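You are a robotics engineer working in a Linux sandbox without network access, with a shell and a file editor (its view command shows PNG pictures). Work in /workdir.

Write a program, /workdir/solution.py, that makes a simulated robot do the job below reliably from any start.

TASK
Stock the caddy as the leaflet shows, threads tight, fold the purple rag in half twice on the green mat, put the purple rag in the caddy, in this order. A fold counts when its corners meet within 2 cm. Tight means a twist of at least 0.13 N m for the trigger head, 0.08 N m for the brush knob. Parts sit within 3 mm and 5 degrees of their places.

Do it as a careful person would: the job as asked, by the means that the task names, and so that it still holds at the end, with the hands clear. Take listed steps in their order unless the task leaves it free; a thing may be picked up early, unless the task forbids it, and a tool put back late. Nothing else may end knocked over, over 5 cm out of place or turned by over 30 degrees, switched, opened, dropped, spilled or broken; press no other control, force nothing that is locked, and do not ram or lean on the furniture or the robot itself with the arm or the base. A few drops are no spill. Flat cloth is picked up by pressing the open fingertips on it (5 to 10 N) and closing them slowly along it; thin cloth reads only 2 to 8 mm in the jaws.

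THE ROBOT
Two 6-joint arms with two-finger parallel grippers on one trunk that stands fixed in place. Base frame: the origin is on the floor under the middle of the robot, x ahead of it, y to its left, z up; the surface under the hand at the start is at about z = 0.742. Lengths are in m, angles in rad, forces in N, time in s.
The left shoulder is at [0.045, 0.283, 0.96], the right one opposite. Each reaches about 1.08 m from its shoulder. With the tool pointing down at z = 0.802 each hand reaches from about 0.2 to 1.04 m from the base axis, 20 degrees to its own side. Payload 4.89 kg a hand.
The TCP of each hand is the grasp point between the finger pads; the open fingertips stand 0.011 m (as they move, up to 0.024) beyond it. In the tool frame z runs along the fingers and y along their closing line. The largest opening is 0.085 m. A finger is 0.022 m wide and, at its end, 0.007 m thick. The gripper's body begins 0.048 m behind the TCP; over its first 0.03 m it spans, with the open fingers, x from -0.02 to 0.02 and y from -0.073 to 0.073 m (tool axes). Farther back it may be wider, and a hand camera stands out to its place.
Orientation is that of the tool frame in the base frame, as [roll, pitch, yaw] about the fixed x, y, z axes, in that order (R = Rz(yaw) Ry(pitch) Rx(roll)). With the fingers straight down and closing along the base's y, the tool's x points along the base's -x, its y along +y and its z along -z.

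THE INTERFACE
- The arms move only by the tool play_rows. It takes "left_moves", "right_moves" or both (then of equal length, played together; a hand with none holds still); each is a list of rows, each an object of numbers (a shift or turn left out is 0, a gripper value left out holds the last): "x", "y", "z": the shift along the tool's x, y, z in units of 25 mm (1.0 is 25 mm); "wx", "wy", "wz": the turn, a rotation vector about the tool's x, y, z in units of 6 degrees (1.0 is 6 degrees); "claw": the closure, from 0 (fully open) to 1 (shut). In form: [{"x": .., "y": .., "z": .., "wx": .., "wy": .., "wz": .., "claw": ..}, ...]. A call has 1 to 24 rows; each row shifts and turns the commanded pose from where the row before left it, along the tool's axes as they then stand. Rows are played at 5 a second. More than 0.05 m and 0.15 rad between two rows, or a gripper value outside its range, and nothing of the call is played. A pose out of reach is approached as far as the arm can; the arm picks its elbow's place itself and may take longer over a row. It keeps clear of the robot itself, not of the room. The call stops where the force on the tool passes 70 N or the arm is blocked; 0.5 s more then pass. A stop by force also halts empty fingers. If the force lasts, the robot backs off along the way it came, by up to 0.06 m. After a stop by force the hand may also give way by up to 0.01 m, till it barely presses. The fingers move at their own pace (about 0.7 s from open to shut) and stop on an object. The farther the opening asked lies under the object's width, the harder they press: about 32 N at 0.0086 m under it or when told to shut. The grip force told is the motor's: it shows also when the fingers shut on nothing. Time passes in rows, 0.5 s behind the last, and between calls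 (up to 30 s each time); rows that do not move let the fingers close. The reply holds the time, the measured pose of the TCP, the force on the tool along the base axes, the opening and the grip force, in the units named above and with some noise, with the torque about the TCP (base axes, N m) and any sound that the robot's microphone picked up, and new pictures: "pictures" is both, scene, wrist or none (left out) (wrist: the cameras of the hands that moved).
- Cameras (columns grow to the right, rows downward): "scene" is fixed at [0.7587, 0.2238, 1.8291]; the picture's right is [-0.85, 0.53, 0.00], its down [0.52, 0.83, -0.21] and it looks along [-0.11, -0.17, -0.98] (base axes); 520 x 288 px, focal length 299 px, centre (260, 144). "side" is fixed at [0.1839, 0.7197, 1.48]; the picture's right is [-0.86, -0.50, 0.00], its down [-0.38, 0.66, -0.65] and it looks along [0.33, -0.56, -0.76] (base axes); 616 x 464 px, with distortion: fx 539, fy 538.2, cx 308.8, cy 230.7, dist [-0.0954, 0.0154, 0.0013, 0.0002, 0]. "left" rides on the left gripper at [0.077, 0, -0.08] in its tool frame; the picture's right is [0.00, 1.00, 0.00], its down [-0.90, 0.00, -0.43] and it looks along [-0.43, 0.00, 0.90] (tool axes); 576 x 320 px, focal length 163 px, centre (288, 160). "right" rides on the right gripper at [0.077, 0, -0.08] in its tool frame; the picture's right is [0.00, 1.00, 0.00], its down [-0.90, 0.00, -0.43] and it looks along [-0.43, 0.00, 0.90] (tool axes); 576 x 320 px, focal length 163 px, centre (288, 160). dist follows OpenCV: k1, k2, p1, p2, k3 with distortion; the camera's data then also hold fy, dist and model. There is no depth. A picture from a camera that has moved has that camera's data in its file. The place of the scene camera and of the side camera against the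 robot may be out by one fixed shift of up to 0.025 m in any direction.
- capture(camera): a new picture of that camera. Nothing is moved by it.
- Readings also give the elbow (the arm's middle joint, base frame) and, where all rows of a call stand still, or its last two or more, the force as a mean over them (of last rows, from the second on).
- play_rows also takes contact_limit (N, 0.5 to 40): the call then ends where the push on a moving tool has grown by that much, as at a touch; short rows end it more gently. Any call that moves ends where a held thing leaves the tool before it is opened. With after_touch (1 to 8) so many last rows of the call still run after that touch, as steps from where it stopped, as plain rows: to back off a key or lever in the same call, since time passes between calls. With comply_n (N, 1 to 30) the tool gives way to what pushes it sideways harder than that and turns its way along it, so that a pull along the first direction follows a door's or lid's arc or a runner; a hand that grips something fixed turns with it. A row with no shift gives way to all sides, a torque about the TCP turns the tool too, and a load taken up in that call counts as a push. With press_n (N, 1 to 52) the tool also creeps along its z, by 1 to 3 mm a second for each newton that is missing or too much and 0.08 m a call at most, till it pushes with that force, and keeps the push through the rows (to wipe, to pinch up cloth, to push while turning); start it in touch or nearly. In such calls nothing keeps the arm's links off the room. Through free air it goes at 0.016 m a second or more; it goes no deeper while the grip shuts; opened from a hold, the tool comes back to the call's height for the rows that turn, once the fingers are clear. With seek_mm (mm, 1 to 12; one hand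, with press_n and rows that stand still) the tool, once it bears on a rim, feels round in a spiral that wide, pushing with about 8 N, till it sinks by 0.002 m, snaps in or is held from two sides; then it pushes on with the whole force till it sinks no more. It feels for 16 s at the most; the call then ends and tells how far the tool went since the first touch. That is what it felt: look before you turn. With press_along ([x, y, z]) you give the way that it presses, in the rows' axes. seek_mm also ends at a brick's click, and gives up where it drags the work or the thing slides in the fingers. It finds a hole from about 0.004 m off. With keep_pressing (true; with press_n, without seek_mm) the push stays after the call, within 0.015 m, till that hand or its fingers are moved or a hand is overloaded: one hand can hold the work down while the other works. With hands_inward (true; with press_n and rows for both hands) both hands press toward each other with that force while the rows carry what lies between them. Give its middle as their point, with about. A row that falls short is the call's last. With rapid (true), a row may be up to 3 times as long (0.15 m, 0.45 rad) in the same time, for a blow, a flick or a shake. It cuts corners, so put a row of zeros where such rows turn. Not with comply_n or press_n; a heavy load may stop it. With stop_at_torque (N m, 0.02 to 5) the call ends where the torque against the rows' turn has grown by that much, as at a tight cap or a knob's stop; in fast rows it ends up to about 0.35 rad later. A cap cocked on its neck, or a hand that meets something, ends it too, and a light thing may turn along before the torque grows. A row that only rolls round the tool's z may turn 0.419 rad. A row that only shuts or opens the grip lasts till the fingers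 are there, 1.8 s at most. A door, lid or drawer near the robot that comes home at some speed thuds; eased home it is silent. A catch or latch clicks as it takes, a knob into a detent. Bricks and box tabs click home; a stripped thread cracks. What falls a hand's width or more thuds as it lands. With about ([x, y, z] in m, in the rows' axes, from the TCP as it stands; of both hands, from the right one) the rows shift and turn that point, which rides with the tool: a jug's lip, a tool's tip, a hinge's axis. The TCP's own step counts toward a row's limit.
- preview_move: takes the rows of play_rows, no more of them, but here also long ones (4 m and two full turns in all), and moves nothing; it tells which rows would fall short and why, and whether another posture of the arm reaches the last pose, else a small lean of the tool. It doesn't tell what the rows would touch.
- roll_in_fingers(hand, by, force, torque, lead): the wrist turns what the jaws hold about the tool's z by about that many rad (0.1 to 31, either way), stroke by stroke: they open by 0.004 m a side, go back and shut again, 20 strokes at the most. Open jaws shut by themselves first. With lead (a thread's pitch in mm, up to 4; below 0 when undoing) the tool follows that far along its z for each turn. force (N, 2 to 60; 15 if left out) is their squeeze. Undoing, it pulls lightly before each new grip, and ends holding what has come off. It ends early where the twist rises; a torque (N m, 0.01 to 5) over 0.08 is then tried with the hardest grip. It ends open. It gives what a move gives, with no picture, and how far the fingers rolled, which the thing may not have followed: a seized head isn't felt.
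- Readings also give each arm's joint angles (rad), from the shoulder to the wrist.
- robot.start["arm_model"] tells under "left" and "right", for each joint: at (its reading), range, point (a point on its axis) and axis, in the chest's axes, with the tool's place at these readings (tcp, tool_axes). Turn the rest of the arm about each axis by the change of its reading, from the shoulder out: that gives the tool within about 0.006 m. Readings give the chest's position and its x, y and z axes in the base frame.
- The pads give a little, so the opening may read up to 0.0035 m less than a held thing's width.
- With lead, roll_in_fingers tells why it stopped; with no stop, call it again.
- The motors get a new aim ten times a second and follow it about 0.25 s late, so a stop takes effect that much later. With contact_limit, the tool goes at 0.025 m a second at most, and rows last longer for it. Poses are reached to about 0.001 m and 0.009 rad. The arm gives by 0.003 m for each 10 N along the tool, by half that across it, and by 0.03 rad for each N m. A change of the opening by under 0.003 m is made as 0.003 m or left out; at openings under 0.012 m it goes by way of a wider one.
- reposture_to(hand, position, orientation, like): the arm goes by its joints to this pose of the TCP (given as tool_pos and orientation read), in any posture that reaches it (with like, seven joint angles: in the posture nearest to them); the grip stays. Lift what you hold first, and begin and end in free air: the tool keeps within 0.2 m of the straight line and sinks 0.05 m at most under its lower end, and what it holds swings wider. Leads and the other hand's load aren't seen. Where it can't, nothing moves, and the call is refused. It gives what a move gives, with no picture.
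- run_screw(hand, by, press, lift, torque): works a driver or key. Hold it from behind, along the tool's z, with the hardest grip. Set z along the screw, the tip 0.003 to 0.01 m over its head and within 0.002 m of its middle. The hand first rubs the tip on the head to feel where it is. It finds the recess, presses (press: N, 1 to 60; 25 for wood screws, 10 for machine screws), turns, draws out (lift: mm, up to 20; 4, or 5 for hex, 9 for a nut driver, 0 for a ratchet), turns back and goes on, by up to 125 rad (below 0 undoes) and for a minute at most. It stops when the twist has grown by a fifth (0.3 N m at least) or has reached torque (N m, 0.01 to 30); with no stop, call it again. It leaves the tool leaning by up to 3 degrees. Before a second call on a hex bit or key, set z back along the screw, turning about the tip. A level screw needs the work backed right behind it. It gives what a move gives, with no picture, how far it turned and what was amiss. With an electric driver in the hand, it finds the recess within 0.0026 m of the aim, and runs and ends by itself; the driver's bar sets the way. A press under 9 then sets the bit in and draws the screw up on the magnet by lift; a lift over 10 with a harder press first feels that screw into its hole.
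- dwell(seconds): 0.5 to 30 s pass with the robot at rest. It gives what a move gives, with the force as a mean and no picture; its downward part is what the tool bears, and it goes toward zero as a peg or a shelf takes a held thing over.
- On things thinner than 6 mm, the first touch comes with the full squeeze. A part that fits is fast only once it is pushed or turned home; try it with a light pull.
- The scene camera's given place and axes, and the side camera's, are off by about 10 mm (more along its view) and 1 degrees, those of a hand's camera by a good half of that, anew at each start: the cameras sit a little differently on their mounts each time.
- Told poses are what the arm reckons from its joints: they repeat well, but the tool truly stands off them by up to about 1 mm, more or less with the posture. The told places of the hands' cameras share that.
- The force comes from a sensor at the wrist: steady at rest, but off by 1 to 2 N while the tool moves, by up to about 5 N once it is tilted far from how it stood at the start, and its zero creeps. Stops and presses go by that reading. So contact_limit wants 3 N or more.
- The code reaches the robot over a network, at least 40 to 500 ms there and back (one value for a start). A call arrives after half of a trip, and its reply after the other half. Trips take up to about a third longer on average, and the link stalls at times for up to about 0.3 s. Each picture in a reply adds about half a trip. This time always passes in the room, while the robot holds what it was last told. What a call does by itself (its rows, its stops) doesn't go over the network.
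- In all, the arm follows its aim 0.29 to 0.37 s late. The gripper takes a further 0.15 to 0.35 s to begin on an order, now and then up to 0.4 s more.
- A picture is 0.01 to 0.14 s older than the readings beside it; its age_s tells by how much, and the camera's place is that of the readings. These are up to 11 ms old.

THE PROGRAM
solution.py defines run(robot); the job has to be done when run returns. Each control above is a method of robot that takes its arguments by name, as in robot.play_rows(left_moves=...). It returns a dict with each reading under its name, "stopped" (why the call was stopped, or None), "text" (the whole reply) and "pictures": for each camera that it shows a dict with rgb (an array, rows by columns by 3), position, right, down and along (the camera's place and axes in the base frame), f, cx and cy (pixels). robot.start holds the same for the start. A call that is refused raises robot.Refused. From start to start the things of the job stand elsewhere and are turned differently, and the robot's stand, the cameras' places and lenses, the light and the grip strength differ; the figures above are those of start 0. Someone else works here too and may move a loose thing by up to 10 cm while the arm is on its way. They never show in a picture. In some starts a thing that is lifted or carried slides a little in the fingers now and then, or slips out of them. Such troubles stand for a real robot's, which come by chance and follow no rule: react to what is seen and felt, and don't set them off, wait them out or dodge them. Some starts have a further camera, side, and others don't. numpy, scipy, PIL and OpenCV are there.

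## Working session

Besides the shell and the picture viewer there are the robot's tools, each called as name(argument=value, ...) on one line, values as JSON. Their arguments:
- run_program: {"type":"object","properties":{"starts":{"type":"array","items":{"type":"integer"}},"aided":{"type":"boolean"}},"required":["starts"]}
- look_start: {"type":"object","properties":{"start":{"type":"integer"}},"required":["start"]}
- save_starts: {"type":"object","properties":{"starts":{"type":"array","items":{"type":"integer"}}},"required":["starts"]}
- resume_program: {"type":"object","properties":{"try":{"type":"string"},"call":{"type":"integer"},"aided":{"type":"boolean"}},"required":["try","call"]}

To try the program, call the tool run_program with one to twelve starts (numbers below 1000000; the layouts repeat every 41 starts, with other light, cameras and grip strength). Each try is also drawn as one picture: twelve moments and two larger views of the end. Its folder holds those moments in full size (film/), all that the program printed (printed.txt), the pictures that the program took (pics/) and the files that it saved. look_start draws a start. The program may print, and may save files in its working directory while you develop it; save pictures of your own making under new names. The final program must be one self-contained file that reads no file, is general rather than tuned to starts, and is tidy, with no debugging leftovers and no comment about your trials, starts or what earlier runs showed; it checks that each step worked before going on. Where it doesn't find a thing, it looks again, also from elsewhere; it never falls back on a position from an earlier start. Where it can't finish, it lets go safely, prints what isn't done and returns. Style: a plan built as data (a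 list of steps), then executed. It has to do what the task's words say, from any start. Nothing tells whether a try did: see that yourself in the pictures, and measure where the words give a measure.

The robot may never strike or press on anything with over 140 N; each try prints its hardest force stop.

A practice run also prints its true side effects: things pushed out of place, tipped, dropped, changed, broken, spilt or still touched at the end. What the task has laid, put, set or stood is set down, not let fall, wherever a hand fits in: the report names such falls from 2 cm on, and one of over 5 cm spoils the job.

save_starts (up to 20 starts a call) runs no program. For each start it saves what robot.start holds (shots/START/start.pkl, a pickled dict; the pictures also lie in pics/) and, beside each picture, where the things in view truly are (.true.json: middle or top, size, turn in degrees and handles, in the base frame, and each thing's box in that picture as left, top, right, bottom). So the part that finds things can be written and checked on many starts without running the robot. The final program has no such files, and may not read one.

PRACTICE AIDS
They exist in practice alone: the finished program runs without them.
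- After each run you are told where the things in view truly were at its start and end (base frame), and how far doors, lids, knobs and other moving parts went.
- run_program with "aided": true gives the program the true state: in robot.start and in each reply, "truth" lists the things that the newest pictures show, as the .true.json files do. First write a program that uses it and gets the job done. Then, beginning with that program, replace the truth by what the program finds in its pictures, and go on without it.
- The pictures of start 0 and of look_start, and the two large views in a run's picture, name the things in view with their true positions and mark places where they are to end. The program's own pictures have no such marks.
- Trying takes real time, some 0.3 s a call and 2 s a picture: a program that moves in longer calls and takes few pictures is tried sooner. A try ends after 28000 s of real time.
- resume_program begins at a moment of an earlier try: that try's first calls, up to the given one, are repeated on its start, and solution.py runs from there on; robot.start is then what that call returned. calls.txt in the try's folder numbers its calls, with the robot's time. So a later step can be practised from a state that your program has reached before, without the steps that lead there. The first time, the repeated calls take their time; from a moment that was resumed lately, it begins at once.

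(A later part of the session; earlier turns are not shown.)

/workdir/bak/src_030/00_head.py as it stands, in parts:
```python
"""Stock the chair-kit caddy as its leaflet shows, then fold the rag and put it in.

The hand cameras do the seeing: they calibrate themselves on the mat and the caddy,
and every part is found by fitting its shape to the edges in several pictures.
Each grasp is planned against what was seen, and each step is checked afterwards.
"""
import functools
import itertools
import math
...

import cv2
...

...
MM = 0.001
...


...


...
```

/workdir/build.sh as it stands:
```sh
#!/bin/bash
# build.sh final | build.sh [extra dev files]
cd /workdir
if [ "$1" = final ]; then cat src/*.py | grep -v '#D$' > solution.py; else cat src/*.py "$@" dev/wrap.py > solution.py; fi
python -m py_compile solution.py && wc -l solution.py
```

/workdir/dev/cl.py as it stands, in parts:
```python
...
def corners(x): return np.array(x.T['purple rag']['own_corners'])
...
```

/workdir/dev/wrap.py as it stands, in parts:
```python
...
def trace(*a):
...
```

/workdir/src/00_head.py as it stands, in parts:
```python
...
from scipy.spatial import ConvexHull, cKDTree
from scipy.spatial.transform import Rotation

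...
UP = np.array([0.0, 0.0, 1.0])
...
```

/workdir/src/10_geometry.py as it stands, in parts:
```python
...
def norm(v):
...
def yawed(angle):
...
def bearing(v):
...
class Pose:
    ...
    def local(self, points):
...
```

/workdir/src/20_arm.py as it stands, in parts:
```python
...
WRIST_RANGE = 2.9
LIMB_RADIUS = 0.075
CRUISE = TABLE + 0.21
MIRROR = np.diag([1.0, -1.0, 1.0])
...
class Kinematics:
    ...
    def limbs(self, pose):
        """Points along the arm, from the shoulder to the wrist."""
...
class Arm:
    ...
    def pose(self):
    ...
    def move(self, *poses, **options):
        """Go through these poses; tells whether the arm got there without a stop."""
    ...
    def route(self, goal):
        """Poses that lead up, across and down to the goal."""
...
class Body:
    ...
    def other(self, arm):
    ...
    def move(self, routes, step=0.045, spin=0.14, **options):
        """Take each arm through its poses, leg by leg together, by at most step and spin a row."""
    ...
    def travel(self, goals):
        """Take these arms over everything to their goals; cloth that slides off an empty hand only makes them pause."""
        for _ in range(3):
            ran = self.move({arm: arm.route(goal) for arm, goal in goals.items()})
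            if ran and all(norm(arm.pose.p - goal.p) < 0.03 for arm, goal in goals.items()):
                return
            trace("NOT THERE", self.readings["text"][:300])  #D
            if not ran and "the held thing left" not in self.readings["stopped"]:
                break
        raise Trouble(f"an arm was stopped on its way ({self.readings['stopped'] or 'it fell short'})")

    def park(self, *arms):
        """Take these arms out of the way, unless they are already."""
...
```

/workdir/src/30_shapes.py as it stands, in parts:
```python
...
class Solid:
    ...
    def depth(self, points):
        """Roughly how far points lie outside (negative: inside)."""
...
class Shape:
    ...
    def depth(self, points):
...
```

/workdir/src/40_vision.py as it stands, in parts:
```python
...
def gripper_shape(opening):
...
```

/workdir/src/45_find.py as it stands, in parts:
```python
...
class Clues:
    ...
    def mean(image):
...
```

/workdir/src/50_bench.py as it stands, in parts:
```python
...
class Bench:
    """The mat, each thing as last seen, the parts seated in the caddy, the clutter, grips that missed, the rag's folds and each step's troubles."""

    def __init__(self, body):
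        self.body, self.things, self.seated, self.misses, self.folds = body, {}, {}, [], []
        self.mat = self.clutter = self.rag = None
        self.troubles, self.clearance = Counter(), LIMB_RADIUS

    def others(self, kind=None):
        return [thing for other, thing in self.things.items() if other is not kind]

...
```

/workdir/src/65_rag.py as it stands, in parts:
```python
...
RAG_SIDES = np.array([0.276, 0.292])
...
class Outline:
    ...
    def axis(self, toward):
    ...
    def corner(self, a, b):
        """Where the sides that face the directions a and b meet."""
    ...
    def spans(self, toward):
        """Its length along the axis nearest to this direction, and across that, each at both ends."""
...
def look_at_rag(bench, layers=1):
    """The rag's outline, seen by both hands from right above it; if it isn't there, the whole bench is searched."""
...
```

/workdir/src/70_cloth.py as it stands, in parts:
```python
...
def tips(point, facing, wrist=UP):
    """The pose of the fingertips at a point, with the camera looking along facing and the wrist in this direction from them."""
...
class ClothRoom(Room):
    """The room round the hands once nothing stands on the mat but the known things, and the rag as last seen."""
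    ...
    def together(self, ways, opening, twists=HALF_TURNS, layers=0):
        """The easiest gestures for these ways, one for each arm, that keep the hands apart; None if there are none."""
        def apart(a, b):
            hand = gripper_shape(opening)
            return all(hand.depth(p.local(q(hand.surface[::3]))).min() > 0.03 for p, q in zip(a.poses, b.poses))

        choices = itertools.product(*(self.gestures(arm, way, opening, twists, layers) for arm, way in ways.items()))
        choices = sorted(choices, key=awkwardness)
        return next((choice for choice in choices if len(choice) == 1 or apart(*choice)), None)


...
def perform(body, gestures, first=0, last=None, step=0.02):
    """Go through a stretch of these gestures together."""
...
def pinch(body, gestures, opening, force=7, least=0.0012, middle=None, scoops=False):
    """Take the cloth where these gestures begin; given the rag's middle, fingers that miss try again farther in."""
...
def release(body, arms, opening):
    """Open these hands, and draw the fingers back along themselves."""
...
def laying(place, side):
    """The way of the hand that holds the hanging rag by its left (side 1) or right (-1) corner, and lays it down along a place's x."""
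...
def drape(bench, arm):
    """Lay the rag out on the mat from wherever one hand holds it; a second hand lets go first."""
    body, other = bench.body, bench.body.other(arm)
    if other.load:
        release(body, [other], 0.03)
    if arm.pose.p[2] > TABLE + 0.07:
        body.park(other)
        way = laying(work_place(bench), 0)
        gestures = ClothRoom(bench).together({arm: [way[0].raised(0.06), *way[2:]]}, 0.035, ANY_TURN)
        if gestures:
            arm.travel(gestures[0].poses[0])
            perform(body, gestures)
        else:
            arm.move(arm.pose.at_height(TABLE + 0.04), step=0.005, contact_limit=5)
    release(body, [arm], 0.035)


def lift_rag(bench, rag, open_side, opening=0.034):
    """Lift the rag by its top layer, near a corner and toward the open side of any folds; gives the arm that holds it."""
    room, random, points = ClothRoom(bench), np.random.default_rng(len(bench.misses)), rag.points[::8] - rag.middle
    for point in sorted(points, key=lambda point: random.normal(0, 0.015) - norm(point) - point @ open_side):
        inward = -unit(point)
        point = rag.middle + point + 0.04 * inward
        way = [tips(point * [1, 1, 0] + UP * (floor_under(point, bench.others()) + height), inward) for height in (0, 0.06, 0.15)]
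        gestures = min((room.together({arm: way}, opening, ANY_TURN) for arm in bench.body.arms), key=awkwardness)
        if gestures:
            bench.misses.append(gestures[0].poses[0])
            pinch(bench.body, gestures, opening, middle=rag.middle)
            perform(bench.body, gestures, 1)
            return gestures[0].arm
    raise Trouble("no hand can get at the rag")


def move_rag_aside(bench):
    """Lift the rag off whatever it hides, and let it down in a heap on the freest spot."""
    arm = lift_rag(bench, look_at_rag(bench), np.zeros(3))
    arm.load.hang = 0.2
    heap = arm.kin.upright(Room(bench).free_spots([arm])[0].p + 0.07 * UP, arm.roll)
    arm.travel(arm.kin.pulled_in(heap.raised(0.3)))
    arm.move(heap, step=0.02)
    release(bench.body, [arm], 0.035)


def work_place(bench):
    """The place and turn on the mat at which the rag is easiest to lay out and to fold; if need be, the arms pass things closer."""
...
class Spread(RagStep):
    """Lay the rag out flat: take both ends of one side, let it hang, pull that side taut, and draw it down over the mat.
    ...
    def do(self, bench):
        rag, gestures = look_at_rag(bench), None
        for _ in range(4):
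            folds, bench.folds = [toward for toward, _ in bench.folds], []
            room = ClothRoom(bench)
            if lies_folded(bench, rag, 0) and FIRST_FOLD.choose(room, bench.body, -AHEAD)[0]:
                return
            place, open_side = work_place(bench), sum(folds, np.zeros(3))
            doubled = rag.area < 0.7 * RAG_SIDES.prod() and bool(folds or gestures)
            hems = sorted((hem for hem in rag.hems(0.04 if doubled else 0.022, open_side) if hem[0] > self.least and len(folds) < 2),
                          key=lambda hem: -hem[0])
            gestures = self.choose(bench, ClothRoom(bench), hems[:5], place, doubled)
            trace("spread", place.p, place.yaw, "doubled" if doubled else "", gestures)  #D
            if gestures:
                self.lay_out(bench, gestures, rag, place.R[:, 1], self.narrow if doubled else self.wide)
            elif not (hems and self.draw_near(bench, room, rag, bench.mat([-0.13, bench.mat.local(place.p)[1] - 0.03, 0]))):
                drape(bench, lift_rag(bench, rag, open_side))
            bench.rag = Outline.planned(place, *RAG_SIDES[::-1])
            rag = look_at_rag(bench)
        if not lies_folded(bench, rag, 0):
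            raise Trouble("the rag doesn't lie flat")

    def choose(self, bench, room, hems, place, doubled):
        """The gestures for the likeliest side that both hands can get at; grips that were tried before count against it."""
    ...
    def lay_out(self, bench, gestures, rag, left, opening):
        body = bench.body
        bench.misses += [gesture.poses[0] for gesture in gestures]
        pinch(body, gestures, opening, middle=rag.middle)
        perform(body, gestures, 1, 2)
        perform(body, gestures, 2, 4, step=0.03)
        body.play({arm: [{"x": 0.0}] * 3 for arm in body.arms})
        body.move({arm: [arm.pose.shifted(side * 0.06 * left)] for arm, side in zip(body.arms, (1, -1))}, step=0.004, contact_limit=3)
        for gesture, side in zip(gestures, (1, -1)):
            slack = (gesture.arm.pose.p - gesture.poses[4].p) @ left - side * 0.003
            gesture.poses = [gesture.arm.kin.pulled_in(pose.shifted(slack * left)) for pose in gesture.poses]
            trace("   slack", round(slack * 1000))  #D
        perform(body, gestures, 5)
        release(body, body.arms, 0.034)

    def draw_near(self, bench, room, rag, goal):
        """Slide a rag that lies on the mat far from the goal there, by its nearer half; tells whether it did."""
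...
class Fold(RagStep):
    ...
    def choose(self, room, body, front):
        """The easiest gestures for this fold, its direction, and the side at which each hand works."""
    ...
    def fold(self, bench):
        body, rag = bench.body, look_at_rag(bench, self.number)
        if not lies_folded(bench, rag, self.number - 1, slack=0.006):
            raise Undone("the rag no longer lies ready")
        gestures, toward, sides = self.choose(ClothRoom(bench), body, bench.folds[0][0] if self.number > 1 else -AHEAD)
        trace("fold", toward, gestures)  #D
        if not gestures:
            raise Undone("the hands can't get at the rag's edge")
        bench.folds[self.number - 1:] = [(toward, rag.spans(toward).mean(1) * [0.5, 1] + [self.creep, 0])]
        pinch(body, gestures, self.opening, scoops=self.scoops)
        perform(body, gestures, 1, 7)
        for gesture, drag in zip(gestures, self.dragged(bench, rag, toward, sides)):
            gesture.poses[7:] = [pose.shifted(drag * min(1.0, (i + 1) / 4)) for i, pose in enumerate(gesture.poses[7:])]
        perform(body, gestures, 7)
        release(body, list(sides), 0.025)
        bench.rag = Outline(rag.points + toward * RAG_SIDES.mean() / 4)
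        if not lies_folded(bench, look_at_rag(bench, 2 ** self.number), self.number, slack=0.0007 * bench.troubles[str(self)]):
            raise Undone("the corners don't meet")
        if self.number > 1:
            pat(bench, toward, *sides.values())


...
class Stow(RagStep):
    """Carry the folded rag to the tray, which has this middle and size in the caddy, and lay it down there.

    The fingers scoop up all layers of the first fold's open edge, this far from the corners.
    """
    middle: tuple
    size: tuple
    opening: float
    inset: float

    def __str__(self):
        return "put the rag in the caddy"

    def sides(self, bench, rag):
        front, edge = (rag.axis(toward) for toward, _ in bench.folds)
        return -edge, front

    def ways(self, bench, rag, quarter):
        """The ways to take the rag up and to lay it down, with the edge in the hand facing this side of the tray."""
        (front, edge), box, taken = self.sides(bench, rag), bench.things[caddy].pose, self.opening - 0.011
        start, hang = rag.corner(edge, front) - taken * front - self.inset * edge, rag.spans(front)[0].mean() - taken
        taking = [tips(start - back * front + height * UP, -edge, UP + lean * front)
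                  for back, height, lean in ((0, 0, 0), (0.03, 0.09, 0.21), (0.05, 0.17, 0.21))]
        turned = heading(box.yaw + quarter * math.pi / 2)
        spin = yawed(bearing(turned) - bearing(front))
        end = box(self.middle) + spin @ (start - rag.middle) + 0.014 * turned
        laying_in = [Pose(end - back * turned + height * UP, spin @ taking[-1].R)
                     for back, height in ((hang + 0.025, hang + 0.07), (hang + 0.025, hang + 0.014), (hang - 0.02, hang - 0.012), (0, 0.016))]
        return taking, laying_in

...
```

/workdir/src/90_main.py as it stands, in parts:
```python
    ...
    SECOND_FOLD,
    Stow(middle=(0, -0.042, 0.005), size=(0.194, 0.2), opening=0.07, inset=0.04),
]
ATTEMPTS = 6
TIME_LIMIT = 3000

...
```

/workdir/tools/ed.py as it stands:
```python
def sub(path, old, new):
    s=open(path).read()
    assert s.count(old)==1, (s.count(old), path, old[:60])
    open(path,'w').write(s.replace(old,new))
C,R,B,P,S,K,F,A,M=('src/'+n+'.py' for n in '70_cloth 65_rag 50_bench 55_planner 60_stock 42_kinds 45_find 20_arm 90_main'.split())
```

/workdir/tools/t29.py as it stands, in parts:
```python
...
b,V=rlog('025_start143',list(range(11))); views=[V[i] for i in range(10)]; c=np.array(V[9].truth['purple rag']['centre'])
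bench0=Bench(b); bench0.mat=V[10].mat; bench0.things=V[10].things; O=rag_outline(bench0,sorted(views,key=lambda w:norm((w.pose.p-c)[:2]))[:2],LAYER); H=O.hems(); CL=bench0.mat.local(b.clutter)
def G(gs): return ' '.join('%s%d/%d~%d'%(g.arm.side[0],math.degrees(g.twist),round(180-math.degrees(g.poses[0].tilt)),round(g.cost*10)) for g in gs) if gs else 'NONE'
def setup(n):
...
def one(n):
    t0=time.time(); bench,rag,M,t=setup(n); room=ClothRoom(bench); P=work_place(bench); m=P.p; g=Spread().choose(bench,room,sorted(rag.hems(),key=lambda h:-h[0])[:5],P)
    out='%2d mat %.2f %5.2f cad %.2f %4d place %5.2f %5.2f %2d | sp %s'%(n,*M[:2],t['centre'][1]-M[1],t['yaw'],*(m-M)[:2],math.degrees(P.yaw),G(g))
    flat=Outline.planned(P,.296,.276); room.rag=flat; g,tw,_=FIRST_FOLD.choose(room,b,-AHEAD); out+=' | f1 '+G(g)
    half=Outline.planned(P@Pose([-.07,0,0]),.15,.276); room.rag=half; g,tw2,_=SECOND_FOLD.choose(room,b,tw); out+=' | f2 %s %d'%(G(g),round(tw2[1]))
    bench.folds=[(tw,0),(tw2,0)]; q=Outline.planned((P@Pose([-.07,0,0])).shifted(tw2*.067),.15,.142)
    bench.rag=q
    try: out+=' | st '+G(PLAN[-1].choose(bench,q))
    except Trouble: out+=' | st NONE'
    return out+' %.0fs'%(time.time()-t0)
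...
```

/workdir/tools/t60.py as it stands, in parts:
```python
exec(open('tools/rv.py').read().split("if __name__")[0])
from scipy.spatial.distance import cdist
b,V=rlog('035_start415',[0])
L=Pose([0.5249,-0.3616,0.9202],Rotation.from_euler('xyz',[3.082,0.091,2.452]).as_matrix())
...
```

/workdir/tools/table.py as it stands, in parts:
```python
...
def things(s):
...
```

```bash
cd /workdir && export OMP_NUM_THREADS=1 OPENBLAS_NUM_THREADS=1 && cat > /tmp/e1.py <<'E'
exec(open('tools/ed.py').read())
# stow
sub(C,'''    The fingers scoop up all layers of the first fold's open edge, this far from the corners.
''','''    The fingers scoop up all layers at the first fold's crease, this far from the open side, so that the corners hang free and trail.
''')
sub(C,'''    def sides(self, bench, rag):
        front, edge = (rag.axis(toward) for toward, _ in bench.folds)
        return -edge, front

''','')
sub(C,'''        """The ways to take the rag up and to lay it down, with the edge in the hand facing this side of the tray."""
        (front, edge), box, taken = self.sides(bench, rag), bench.things[caddy].pose, self.opening - 0.011
        start, hang = rag.corner(edge, front) - taken * front - self.inset * edge, rag.spans(front)[0].mean() - taken
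        taking = [tips(start - back * front + height * UP, -edge, UP + lean * front)
''','''        """The ways to take the rag up and to lay it down, with the crease in the hand facing this side of the tray."""
        (first, _), (second, _) = bench.folds
        crease, side, box, taken = rag.axis(-first), rag.axis(second), bench.things[caddy].pose, self.opening - 0.011
        start, hang = rag.corner(side, crease) - taken * crease - self.inset * side, rag.spans(crease)[0].mean() - taken
        taking = [tips(start - back * crease + height * UP, -side, UP + lean * crease)
''')
sub(C,"spin = yawed(bearing(turned) - bearing(front))","spin = yawed(bearing(turned) - bearing(crease))")
sub(M,"opening=0.07, inset=0.04","opening=0.063, inset=0.06")
# open side
sub(B,'''    """The mat, each thing as last seen, the parts seated in the caddy, the clutter, grips that missed, the rag's folds and each step's troubles."""
''','''    """The mat, each thing as last seen, the parts seated in the caddy, the clutter, grips that missed and each step's troubles.

    Of the rag it also keeps the folds, and the side on which its layers end if it may lie doubled.
    """
''')
sub(B,"self.troubles, self.clearance = Counter(), LIMB_RADIUS","self.troubles, self.clearance, self.open_side = Counter(), LIMB_RADIUS, np.zeros(3)")
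sub(C,'''        rag, gestures = look_at_rag(bench), None
        for _ in range(4):
            folds, bench.folds = [toward for toward, _ in bench.folds], []
            room = ClothRoom(bench)
''','''        rag = look_at_rag(bench)
        for _ in range(4):
            room, quartered, bench.folds = ClothRoom(bench), len(bench.folds) > 1, []
''')
sub(C,'''            place, open_side = work_place(bench), sum(folds, np.zeros(3))
            doubled = rag.area < 0.7 * RAG_SIDES.prod() and bool(folds or gestures)
            hems = sorted((hem for hem in rag.hems(0.04 if doubled else 0.022, open_side) if hem[0] > self.least and len(folds) < 2),
                          key=lambda hem: -hem[0])
''','''            place, doubled = work_place(bench), rag.area < 0.7 * RAG_SIDES.prod() and bench.open_side.any()
            hems = [] if quartered else rag.hems(0.04 if doubled else 0.022, bench.open_side * doubled)
            hems = sorted((hem for hem in hems if hem[0] > self.least), key=lambda hem: -hem[0])
''')
sub(C,"drape(bench, lift_rag(bench, rag, open_side))","drape(bench, lift_rag(bench, rag))")
sub(C,'''def lift_rag(bench, rag, open_side, opening=0.034):''','''def lift_rag(bench, rag, opening=0.034):''')
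sub(C,"- norm(point) - point @ open_side):","- norm(point) - point @ bench.open_side):")
sub(C,"lift_rag(bench, look_at_rag(bench), np.zeros(3))","lift_rag(bench, look_at_rag(bench))")
sub(C,'''        body.park(other)
        way = laying(work_place(bench), 0)
''','''        body.park(other)
        way, bench.open_side = laying(work_place(bench), 0), np.zeros(3)
''')
sub(C,'''        perform(body, gestures, 5)
        release(body, body.arms, 0.034)
''','''        perform(body, gestures, 5)
        release(body, body.arms, 0.034)
        bench.open_side = np.cross(UP, left)
''')
sub(C,'''        pinch(body, gestures, self.opening, scoops=self.scoops)
''','''        bench.open_side = sum(toward for toward, _ in bench.folds)
        pinch(body, gestures, self.opening, scoops=self.scoops)
''')
# arms apart
sub(C,'''that keep the hands apart; None if there are none."""
        def apart(a, b):
            hand = gripper_shape(opening)
            return all(hand.depth(p.local(q(hand.surface[::3]))).min() > 0.03 for p, q in zip(a.poses, b.poses))
''','''that keep hands and arms apart; None if there are none."""
        def apart(a, b):
            hand = gripper_shape(opening)
            return all(hand.depth(p.local(q(hand.surface[::3]))).min() > 0.03
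                       and cdist(a.arm.kin.limbs(p), b.arm.kin.limbs(q)).min() > ARMS_APART for p, q in zip(a.poses, b.poses))
''')
sub(A,"LIMB_RADIUS = 0.075\n","LIMB_RADIUS, ARMS_APART = 0.075, 0.172\n")
sub('src/00_head.py',"from scipy.spatial.transform","from scipy.spatial.distance import cdist\nfrom scipy.spatial.transform")
sub(A,'''        """Take these arms over everything to their goals; cloth that slides off an empty hand only makes them pause."""
        for _ in range(3):
            ran = self.move({arm: arm.route(goal) for arm, goal in goals.items()})
''','''        """Take these arms over everything to their goals, one after the other if they hinder each other.

        Cloth that slides off an empty hand only makes them pause.
        """
        for movers in [goals] * 2 + [[arm] for arm in goals] * len(goals):
            ran = self.move({arm: arm.route(goals[arm]) for arm in movers})
''')
sub(A,'''trace("NOT THERE", self.readings["text"][:300])''','''trace("NOT THERE", [(a.side, a.pose.p, g.p) for a, g in goals.items()], self.readings["text"][-200:].replace("\\n", "|"))''')
sub(M,"TIME_LIMIT = 3000","TIME_LIMIT = 2400")
E
python /tmp/e1.py && ./build.sh && python - <<'E'
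import numpy as np
print(np.cross([0,0,1],[0,1,0]))
E
sed -i 's/sorted(rag.hems(),key=lambda h:-h\[0\])\[:5\],P)/sorted(rag.hems(),key=lambda h:-h[0])[:5],P,False)/; s/H=O.hems()/H=O.hems(.022,np.zeros(3))/' tools/t29.py; timeout 170 python tools/t29.py 5 16 33 9 19 12 13 25 0 30 27 14
```

```text
2532 solution.py
[-1  0  0]
 5 mat 0.75 -0.11 cad 0.15  -90 place -0.00 -0.24 28 | sp NONE | f1 l180/16~9 r0/4~0 | f2 r0/7~0 1 | st r0/11~0 r0/12~0 14s
16 mat 0.75 -0.06 cad 0.24  -90 place -0.04 -0.08  0 | sp NONE | f1 l180/4~2 r0/4~0 | f2 r0/7~0 1 | st l0/11~0 l0/12~0 8s
33 mat 0.70 -0.11 cad 0.21 -108 place -0.04 -0.10  0 | sp NONE | f1 l180/4~2 r0/4~0 | f2 r0/7~0 1 | st r0/11~0 r0/12~0 7s
 9 mat 0.75 -0.01 cad 0.24  -90 place -0.04 -0.12  0 | sp NONE | f1 l0/4~0 r0/4~0 | f2 r0/7~0 1 | st l0/11~0 l0/12~0 8s
19 mat 0.75 -0.01 cad 0.22  176 place -0.04 -0.14  0 | sp NONE | f1 l0/4~0 r0/4~0 | f2 r0/7~0 1 | st l0/11~0 l0/12~0 6s
12 mat 0.55 -0.01 cad 0.24  -75 place  0.02 -0.14  0 | sp NONE | f1 l0/4~0 r0/4~3 | f2 r0/7~0 1 | st r0/11~0 r0/12~0 10s
13 mat 0.55  0.04 cad 0.21 -174 place  0.02 -0.20  0 | sp NONE | f1 l0/4~0 r0/4~0 | f2 r0/7~0 1 | st r0/11~0 r0/12~0 10s
25 mat 0.70 -0.01 cad 0.22 -167 place -0.04 -0.20  0 | sp NONE | f1 l0/4~0 r0/4~0 | f2 r0/7~0 1 | st l0/11~0 l0/12~0 4s
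 0 mat 0.60  0.04 cad 0.19  -97 place  0.02 -0.22  0 | sp NONE | f1 l0/4~0 r0/4~1 | f2 r0/7~0 1 | st r0/11~0 r0/12~0 7s
30 mat 0.60  0.09 cad 0.22 -174 place  0.02 -0.22  0 | sp NONE | f1 l0/4~0 r0/4~0 | f2 r0/7~0 1 | st l0/11~0 l0/12~0 6s
27 mat 0.65 -0.01 cad 0.20  175 place -0.01 -0.18  0 | sp NONE | f1 l0/4~0 r0/4~0 | f2 r0/7~0 1 | st l0/11~0 l0/12~0 8s
14 mat 0.55 -0.01 cad 0.22 -102 place  0.02 -0.14  0 | sp NONE | f1 l0/4~0 r0/4~3 | f2 r0/7~0 1 | st r0/11~0 r0/12~0 10s
```

```bash
cd /workdir && export OMP_NUM_THREADS=1 OPENBLAS_NUM_THREADS=1 && cat > tools/t61.py <<'E'
src=open('tools/t29.py').read().split('def one')[0]; exec(src)
print([round(h[0],2) for h in H], O.area)
def one(n):
    global ARMS_APART
    bench,rag,M,t=setup(n); room=ClothRoom(bench); P=work_place(bench); out='%d'%n
    hs=sorted([(l+1.5,e) for l,e in rag.hems()],key=lambda h:-h[0])[:5]
    for ARMS_APART in (0,.172):
        out+=' | '+G(Spread().choose(bench,room,hs,P,False))
    return out
from multiprocessing import Pool
for l in Pool(2).imap(one,[int(a) for a in sys.argv[1:]],1): print(l,flush=True)
E
timeout 100 python tools/t61.py 5 16 33 12 0 30
```

```text
[np.float64(2.48), np.float64(3.53), np.float64(2.14), np.float64(1.88), np.float64(1.35), np.float64(1.44)] 0.030883999953927044
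5 | NONE | NONE
16 | NONE | NONE
33 | NONE | NONE
12 | l0/3~0 r0/3~0 | NONE
0 | l0/3~0 r0/3~0 | NONE
30 | l0/3~0 r0/3~0 | NONE
```

```bash
cd /workdir && export OMP_NUM_THREADS=1 OPENBLAS_NUM_THREADS=1 && cat > tools/t61.py <<'E'
src=open('tools/t29.py').read().split('def one')[0]; exec(src)
def one(n):
    global ARMS_APART
    bench,rag,M,t=setup(n); room=ClothRoom(bench); P=work_place(bench); out='%d'%n
    hs=sorted([(l+1.5,e) for l,e in rag.hems()],key=lambda h:-h[0])[:5]
    ARMS_APART=0
    g=Spread().choose(bench,room,hs,P,False); out+=' | '+G(g)
    if g:
        out+=str([int(1000*cdist(b.left.kin.limbs(p),b.right.kin.limbs(q)).min()) for p,q in zip(g[0].poses,g[1].poses)])+str([int(1000*norm(p.p-q.p)) for p,q in zip(g[0].poses,g[1].poses)])+str(g[0].poses[0].p)+str(g[1].poses[0].p)
    return out
from multiprocessing import Pool
for l in Pool(2).imap(one,[int(a) for a in sys.argv[1:]],1): print(l,flush=True)
E
timeout 100 python tools/t61.py 12 0 30 27; grep -h " spread \[" runs/03[45]*/dev.txt | grep right | sed 's/.*left/left/' | head -40
```

```text
12 | l0/3~0 r0/3~0[172, 160, 169, 200, 250, 250, 250, 250, 250][174, 171, 169, 200, 250, 250, 250, 250, 250][ 0.7125 -0.0733  0.766 ][ 0.5799 -0.1871  0.766 ]
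0 | l0/3~0 r0/3~0[163, 152, 169, 200, 250, 250, 250, 250, 250][174, 171, 169, 199, 249, 249, 249, 249, 249][0.7605 0.0067 0.766 ][ 0.6279 -0.1071  0.766 ]
30 | l0/3~0 r0/3~0[160, 149, 169, 200, 250, 250, 250, 250, 250][174, 171, 169, 200, 250, 250, 250, 250, 250][0.7715 0.0327 0.766 ][ 0.6389 -0.0811  0.766 ]
27 | l0/3~0 r0/3~0[167, 154, 169, 200, 250, 250, 250, 250, 250][174, 171, 169, 199, 250, 250, 250, 250, 250][ 0.8105 -0.0433  0.766 ][ 0.6779 -0.1571  0.766 ]
left tw0 lean3 c0.0 at [0.766 0.005] right tw0 lean3 c0.0 at [ 0.63  -0.107]
left tw0 lean3 c0.0 at [ 0.731 -0.16 ] right tw0 lean3 c0.0 at [ 0.494 -0.183]
left tw0 lean0 c0.0 at [ 0.74  -0.075] right tw0 lean0 c0.0 at [ 0.749 -0.285]
left tw0 lean0 c0.0 at [ 0.728 -0.075] right tw0 lean0 c0.0 at [ 0.742 -0.289]
left tw0 lean3 c0.0 at [ 0.742 -0.062] right tw0 lean3 c0.0 at [ 0.751 -0.301]
left tw0 lean0 c0.0 at [ 0.749 -0.079] right tw0 lean0 c0.0 at [ 0.752 -0.292]
left tw0 lean3 c0.0 at [ 0.765 -0.044] right tw0 lean3 c0.0 at [ 0.63  -0.157]
left tw-90 lean15 c1.3 at [ 0.744 -0.249] right tw0 lean3 c0.0 at [ 0.507 -0.358]
left tw0 lean3 c0.0 at [ 0.749 -0.113] right tw0 lean3 c0.0 at [ 0.546 -0.222]
left tw0 lean3 c0.2 at [ 0.638 -0.211] right tw0 lean3 c0.0 at [ 0.603 -0.421]
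left tw180 lean5 c0.5 at [ 0.778 -0.106] right tw0 lean0 c0.0 at [ 0.728 -0.334]
left tw0 lean6 c0.3 at [ 0.53 -0.37] right tw180 lean3 c0.2 at [ 0.692 -0.436]
left tw0 lean3 c0.0 at [0.833 0.019] right tw0 lean3 c0.0 at [ 0.722 -0.121]
left tw0 lean3 c0.0 at [ 0.526 -0.073] right tw0 lean3 c0.0 at [ 0.639 -0.273]
left tw0 lean15 c0.8 at [ 0.797 -0.181] right tw0 lean3 c0.0 at [ 0.557 -0.305]
left tw0 lean0 c0.0 at [ 0.747 -0.023] right tw0 lean0 c0.0 at [ 0.662 -0.218]
left tw0 lean3 c0.0 at [0.715 0.006] right tw0 lean3 c0.0 at [ 0.579 -0.108]
left tw0 lean3 c0.0 at [ 0.434 -0.034] right tw0 lean3 c0.0 at [ 0.463 -0.271]
left tw0 lean0 c0.0 at [ 0.465 -0.046] right tw0 lean0 c0.0 at [ 0.469 -0.261]
left tw0 lean0 c0.0 at [ 0.539 -0.006] right tw0 lean0 c0.0 at [ 0.486 -0.215]
left tw0 lean3 c0.0 at [ 0.708 -0.036] right tw0 lean3 c0.0 at [ 0.701 -0.268]
left tw0 lean3 c0.0 at [ 0.443 -0.067] right tw0 lean3 c0.0 at [ 0.494 -0.303]
left tw0 lean3 c0.0 at [ 0.71  -0.043] right tw0 lean3 c0.0 at [ 0.701 -0.283]
left tw0 lean3 c0.0 at [ 0.739 -0.096] right tw0 lean3 c0.0 at [ 0.573 -0.225]
left tw0 lean3 c0.0 at [ 0.454 -0.007] right tw0 lean3 c0.0 at [ 0.448 -0.247]
left tw0 lean3 c0.0 at [ 0.492 -0.111] right tw0 lean3 c0.0 at [ 0.414 -0.276]
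left tw0 lean0 c0.0 at [ 0.504 -0.019] right tw0 lean0 c0.0 at [ 0.686 -0.241]
left tw0 lean0 c0.0 at [ 0.619 -0.151] right tw0 lean0 c0.0 at [ 0.674 -0.305]
left tw0 lean3 c0.0 at [ 0.719 -0.032] right tw0 lean3 c0.0 at [ 0.478 -0.062]
left tw0 lean3 c0.0 at [ 0.816 -0.044] right tw0 lean3 c0.0 at [ 0.68  -0.158]
left tw0 lean20 c1.0 at [ 0.785 -0.215] right tw0 lean3 c0.0 at [ 0.58  -0.318]
left tw0 lean0 c0.0 at [ 0.759 -0.133] right tw0 lean0 c0.0 at [ 0.759 -0.364]
left tw0 lean0 c0.0 at [ 0.584 -0.159] right tw0 lean0 c0.0 at [ 0.648 -0.361]
left tw0 lean3 c0.0 at [ 0.815 -0.043] right tw0 lean3 c0.0 at [ 0.681 -0.156]
left tw0 lean3 c0.0 at [ 0.777 -0.071] right tw0 lean3 c0.0 at [ 0.773 -0.297]
left tw0 lean3 c0.0 at [ 0.516 -0.11 ] right tw0 lean3 c0.0 at [ 0.525 -0.315]
left tw0 lean3 c0.0 at [ 0.545 -0.079] right tw0 lean3 c0.0 at [ 0.549 -0.31 ]
left tw0 lean3 c0.0 at [ 0.545 -0.078] right tw0 lean3 c0.0 at [ 0.549 -0.311]
left tw0 lean3 c0.0 at [ 0.792 -0.07 ] right tw0 lean3 c0.0 at [ 0.765 -0.292]
left tw0 lean3 c0.0 at [ 0.527 -0.099] right tw0 lean3 c0.0 at [ 0.522 -0.322]
```

```bash
cd /workdir && export OMP_NUM_THREADS=1 OPENBLAS_NUM_THREADS=1 && sed -i 's/LIMB_RADIUS, ARMS_APART = 0.075, 0.172/LIMB_RADIUS, ARMS_APART = 0.075, 0.138/' src/20_arm.py && ./build.sh && python -m pyflakes solution.py 2>/dev/null | head; cat src/60_stock.py
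```

```text
2532 solution.py
# ---------------------------------------------------------------- stocking the caddy

PICKS = 5
LAST_BIT = 1.0


@dataclass
class Thread:
    """A right-handed thread: its length, the turn in degrees that takes it home, and a twist at which it is surely tight."""
    length: float
    degrees: float
    twist: float


@dataclass
class Stock:
    """A step of the leaflet: a part, and where its foot ends in the caddy.

    Rims are the heights above that end at which it can land if it is off its line, the highest first.
    A sleeve goes over its seat and not into it.
    """
    kind: Kind
    foot: tuple
    rims: tuple
    sleeve: bool = False
    thread: Thread = None

    def __str__(self):
        return f"{'screw on' if self.thread else 'put in'} the {self.kind.name}"

    @property
    def place(self):
        return Pose(self.foot)

    @property
    def entry(self):
        return self.rims[0]

    def twists(self):
        """The turns about its axis with which the part may be set in, so that it ends as the leaflet shows."""
        return [Pose(R=yawed(math.radians(self.thread.degrees))) @ twist if self.thread else twist for twist in self.kind.alike()]

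    def is_lodged(self, bench):
        """Whether the part was last seen in its seat, or on its thread."""
        pose = (bench.things[caddy].pose @ self.place).inverse() @ bench.things[self.kind].pose
        return norm(pose.p[:2]) < 0.005 and pose.tilt < 0.12 and abs(pose.p[2]) < 0.004 + (self.thread.length if self.thread else 0.0)

    def do(self, bench):
        bench.examine(self.kind)
        if self.thread or not self.is_lodged(bench):
            self.fit_in(bench)
        place = Pose(self.foot, yawed((bench.things[caddy].pose.inverse() @ bench.things[self.kind].pose).yaw))
        if not bench.is_seated(self.kind, place):
            raise Trouble(f"the {self.kind.name} isn't at its place")
        bench.seated[self.kind] = place

    def fit_in(self, bench):
        """Take the part to its seat, by way of the table where it has to be stood up or handed on, and drive it home."""
        for _ in range(PICKS):
            carry, lodged = choose_carry(bench, self), self.is_lodged(bench)
            trace("carry", carry)  #D
            arm = carry.arm
            if take(bench, self.kind, carry):
                if carry.home:
                    break
                set_down(bench, arm, carry.end)
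            bench.examine(self.kind)
        else:
            raise Trouble(f"the {self.kind.name} doesn't come within reach of its place")
        if not lodged:
            insert(bench, arm, self, bring_over(bench, arm, self, carry.end))
        if self.thread:
            arm.load.origin = None
            tighten(bench, arm, self, carry.grip, lodged)
        let_go(bench, arm)

    def recover(self, bench):
        """Put down what is still held, and see afresh where everything is; a part that is nowhere may be under the rag."""
        free_hands(bench)
        bench.things.setdefault(self.kind, Sighting(self.kind.shape, bench.things[caddy].pose @ self.place))
        bench.take_stock(bench.tour())
        if self.kind not in bench.things:
            move_rag_aside(bench)
            views = bench.tour()
            bench.take_stock(views)
            bench.see_the_rest(views)


def take(bench, kind, carry):
    """Come up to a part, see that it is still there, and grip it."""
    arm, grip = carry.arm, carry.grip
    bench.body.park(bench.body.other(arm))
    arm.set_opening(grip.opening)
    goal, known = carry.start @ grip.pose, bench.things[kind].pose
    overlap = carry.start(kind.shape.vertices)[:, 2].max() - goal(gripper_shape(grip.opening).vertices)[:, 2].min()
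    before = arm.kin.pulled_in(goal.shifted(goal.axis * (overlap + 0.012) / goal.axis[2]))
    arm.travel(before)
    if not bench.shows(arm.look(), kind):
        if kind.gap(bench.examine(kind).pose, known) > 0.005:
            return False
        bench.body.park(bench.body.other(arm))
        arm.travel(before)
    asked = max(0.0, grip.width - kind.squeeze)
    least = max(grip.width - 0.005, asked + 0.0012)
    if arm.move(goal, step=0.005, contact_limit=6) or norm(arm.pose.p - goal.p) < 0.001:
        arm.set_opening(asked)
    trace("take", (goal.local(arm.pose.p) * 1000).round(1), arm.opening, grip.width)  #D
    if not least < arm.opening < grip.width + 0.003:
        bench.misses.append(goal)
        arm.set_opening(grip.opening)
        arm.move(before, step=0.02)
        return False
    held = grip.pose.inverse().shifted(-goal.local(arm.pose.p) * [1, 0, 1])
    arm.load = Load(kind.name, least - 0.0005, kind, held, carry.start)
    del bench.things[kind]
    return True


def let_go(bench, arm):
    """Note where the part is, open a little, and draw the fingers back along themselves."""
    kind = arm.load.kind
    bench.things[kind], arm.load = Sighting(kind.shape, arm.held), None
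    arm.set_opening(arm.opening + RELEASE + 0.002)
    arm.move(arm.kin.pulled_in(arm.pose.shifted(-0.04 * arm.pose.axis)), step=0.02)


def set_down(bench, arm, end):
    """Set the held part down at this pose, till it is felt to rest there."""
    arm.travel(arm.holding(end.raised(0.018)))
    arm.move(arm.holding(end.raised(-0.008)), step=0.003, contact_limit=4)
    trace("set down at", round((arm.held.p[2] - end.p[2]) * 1000, 1))  #D
    let_go(bench, arm)


def free_hands(bench):
    """Put a held part back where it came from, or leave it on its thread; lay held cloth down."""
    for arm in bench.body.arms:
        if arm.load and arm.load.origin:
            set_down(bench, arm, arm.load.origin)
        elif arm.load and arm.load.kind:
            let_go(bench, arm)
        elif arm.load:
            drape(bench, arm)


def bring_over(bench, arm, step, end):
    """Bring the held part over its seat, and see that the caddy hasn't moved; gives the part's pose when home."""
    place = bench.things[caddy].pose.inverse() @ end
    for _ in range(3):
        end = bench.things[caddy].pose @ place
        if not arm.kin.reaches(arm.holding(end.raised(step.entry + 0.016))):
            break
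        arm.travel(arm.holding(end.raised(step.entry + 0.016)))
        view = arm.look()
        trace("in hand", arm)  #D
        if not bench.caddy_moved(view.without_load()):
            return end
    raise Trouble("the caddy has been moved")


def insert(bench, arm, step, end):
    """Lower the held part into its seat; where it lands on a rim, feel on which side, and try again a little off that.

    Every third time it feels round the rim in a spiral.
    """
    thread = step.thread.length if step.thread else 0.0
    bottom, enough = end.p[2] + thread, min(step.rims[-1] - thread - 0.0015, 0.006)
    slow_at = np.array([thread, *step.rims]) + end.p[2]
    random, down = np.random.default_rng(len(bench.misses)), (-arm.pose.R[2]).tolist()
    if norm((arm.held.p - end.p)[:2]) > 0.0004:
        arm.move(arm.holding(end.at_height(arm.held.p[2])))
    arm.rest(3)
    free_force, free_moment = arm.force, arm.moment
    for landing in range(14):
        heights = [arm.held.p[2]]
        while heights[-1] > bottom - 0.004:
            heights.append(heights[-1] - (0.0018 if abs(slow_at - heights[-1]).min() < 0.006 else 0.0045))
        arm.play(arm.rows([arm.pose.raised(height - heights[0]) for height in heights[1:]]), contact_limit=4)
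        trace("  peck left %.1f" % ((arm.held.p[2] - bottom) * 1000), "at", (end.local(arm.held.p) * 1000).round(1)[:2])  #D
        if arm.held.p[2] - bottom < enough:
            return
        arm.rest(8, press_n=6, press_along=down)
        force = arm.force - free_force
        moment = arm.moment - free_moment - np.cross(arm.held.p - arm.pose.p, force)
        trace("     press left %.1f" % ((arm.held.p[2] - bottom) * 1000), force.round(1), "rim", (np.cross(UP, moment) / max(force[2], 1) @ end.R * 1000).round(0)[:2], arm.opening)  #D
        landed = arm.pose
        if force[2] > 2 and landing % 3 == 1:
            arm.rest(3, press_n=8, press_along=down, seek_mm=5)
            trace("     seek left %.1f" % ((arm.held.p[2] - bottom) * 1000), "at", (end.local(arm.held.p) * 1000).round(1)[:2], arm.force.round(1), bench.body.readings["stopped"], [l for l in bench.body.readings["text"].split("\n") if "seek" in l or "felt" in l or "touch" in l])  #D
        if arm.held.p[2] - bottom < enough:
            return
        if force[2] > 2 and arm.pose.p[2] > landed.p[2] - 0.003:
            aside = (0.0011 if step.sleeve else -0.0011) * unit(np.cross(UP, moment)) + 0.0004 * random.normal(size=3) * [1, 1, 0]
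            arm.move(arm.pose.raised(0.004), landed.raised(0.004).shifted(aside))
    bench.misses.append(arm.pose)
    if step.kind.closed_end and bench.troubles[str(step)]:
        # It may be meeting its seat with the closed end.
        arm.load.pose, arm.load.origin = (pose @ end_for_end(step.kind.shape) for pose in (arm.load.pose, arm.load.origin))
    raise Trouble(f"the {step.kind.name} doesn't go into its place")


def screwing(arm, angles):
    """The rows that turn the held part clockwise about the vertical, through these angles from where it is."""
    return arm.rows([arm.pose.turned(yawed(-angle), arm.held.p) for angle in angles])


def holds_against(arm, twist):
    """Turn on by small steps, and tell whether the part comes to hold against this twist, or nearly so while the fingers slide."""
    most, row = 0.0, screwing(arm, [0.0125])
    for _ in range(14):
        arm.play(row)
        most = max(most, (arm.moment - np.cross(arm.held.p - arm.pose.p, arm.force))[2])
        if most >= twist:
            break
    trace("    firm", _, most)  #D
    return most >= 0.78 * twist


def tighten(bench, arm, step, grip, begun):
    """Screw the held part down, stroke by stroke and slowly toward the end, till the twist tells that it is tight.

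    Where that comes before the thread's whole turn, it has to come again at once with a new grip.
    """
    thread, room, begin, tool = step.thread, Room(bench, step.kind), arm.held, arm.pose
    home = (bench.things[caddy].pose @ step.place).p[2]
    whole, down = math.radians(thread.degrees), (-tool.R[2]).tolist()
    ahead, behind = (room.clear_arc(arm, (tool @ grip.pose.inverse()).at_height(home), grip, way) for way in (1, -1))
    stroke = math.pi if step.kind.symmetry else min(ahead + behind, 4.0)
    trace("arc", ahead, behind)  #D
    if not 0.4 < stroke <= ahead + behind:
        raise Trouble(f"there is no room to turn the {step.kind.name}")
    if step.kind.symmetry and not begun:
        # Let go for a moment, so that it settles square on its thread.
        take_anew(arm, [tool.raised(0.001)])
    angle, total, firm = 0.0, 0.0, False
    for _ in range(2 * int((whole + 2 * math.pi) / stroke) + 10):
        before, angles = arm.pose, [0.0]
        while angles[-1] < ahead - angle:
            angles.append(min(ahead - angle, angles[-1] + (0.04 if begun or total + angles[-1] > whole - LAST_BIT else 0.14)))
        ran = len(angles) < 2 or arm.play(screwing(arm, angles[1:]), press_n=4, press_along=down, stop_at_torque=0.6 * thread.twist)
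        trace("  stroke", ran, "total %.0f" % math.degrees(total + (before.yaw - arm.pose.yaw + 0.5) % (2 * math.pi) - 0.5), "z %.1f" % ((arm.held.p[2] - TABLE) * 1000), arm.force, arm.moment, arm.opening)  #D
        firm, was_firm = (not ran or total > whole) and holds_against(arm, thread.twist), firm
        gone = (before.yaw - arm.pose.yaw + 0.5) % (2 * math.pi) - 0.5
        angle, total = angle + gone, total + gone
        if firm and (total > whole - 0.3 or was_firm and gone < 0.5):
            return
        if total > whole + 4 * math.pi:
            break
        if ran or firm:
            reached, angle = angle, angle - stroke * ran if step.kind.symmetry else ahead - stroke
            sunk = min(begin.p[2] - home, thread.length * total / whole)
            take_anew(arm, [tool.turned(yawed(-back), begin.p).raised(-sunk) for back in np.linspace(reached, angle, 5)[1:]])
    raise Trouble(f"the {step.kind.name} doesn't get tight")


def take_anew(arm, way):
    """Open, go back this way for a new stroke, and grip again; the fingers pass over a part that isn't round."""
    load, part, arm.load = arm.load, arm.held, None
    lift = 0.03 if load.kind.symmetry and len(way) > 1 else 0.0
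    arm.set_opening(arm.opening + RELEASE + 0.002)
    arm.move(*(pose.raised(lift) for pose in (arm.pose, *way)))
    if lift and not arm.move(way[-1], step=0.005, contact_limit=8):
        raise Trouble(f"the fingers didn't get round the {load.name}")
    arm.set_opening(0)
    load.pose, arm.load = Pose(load.pose.p, arm.pose.R.T @ part.R), load
```

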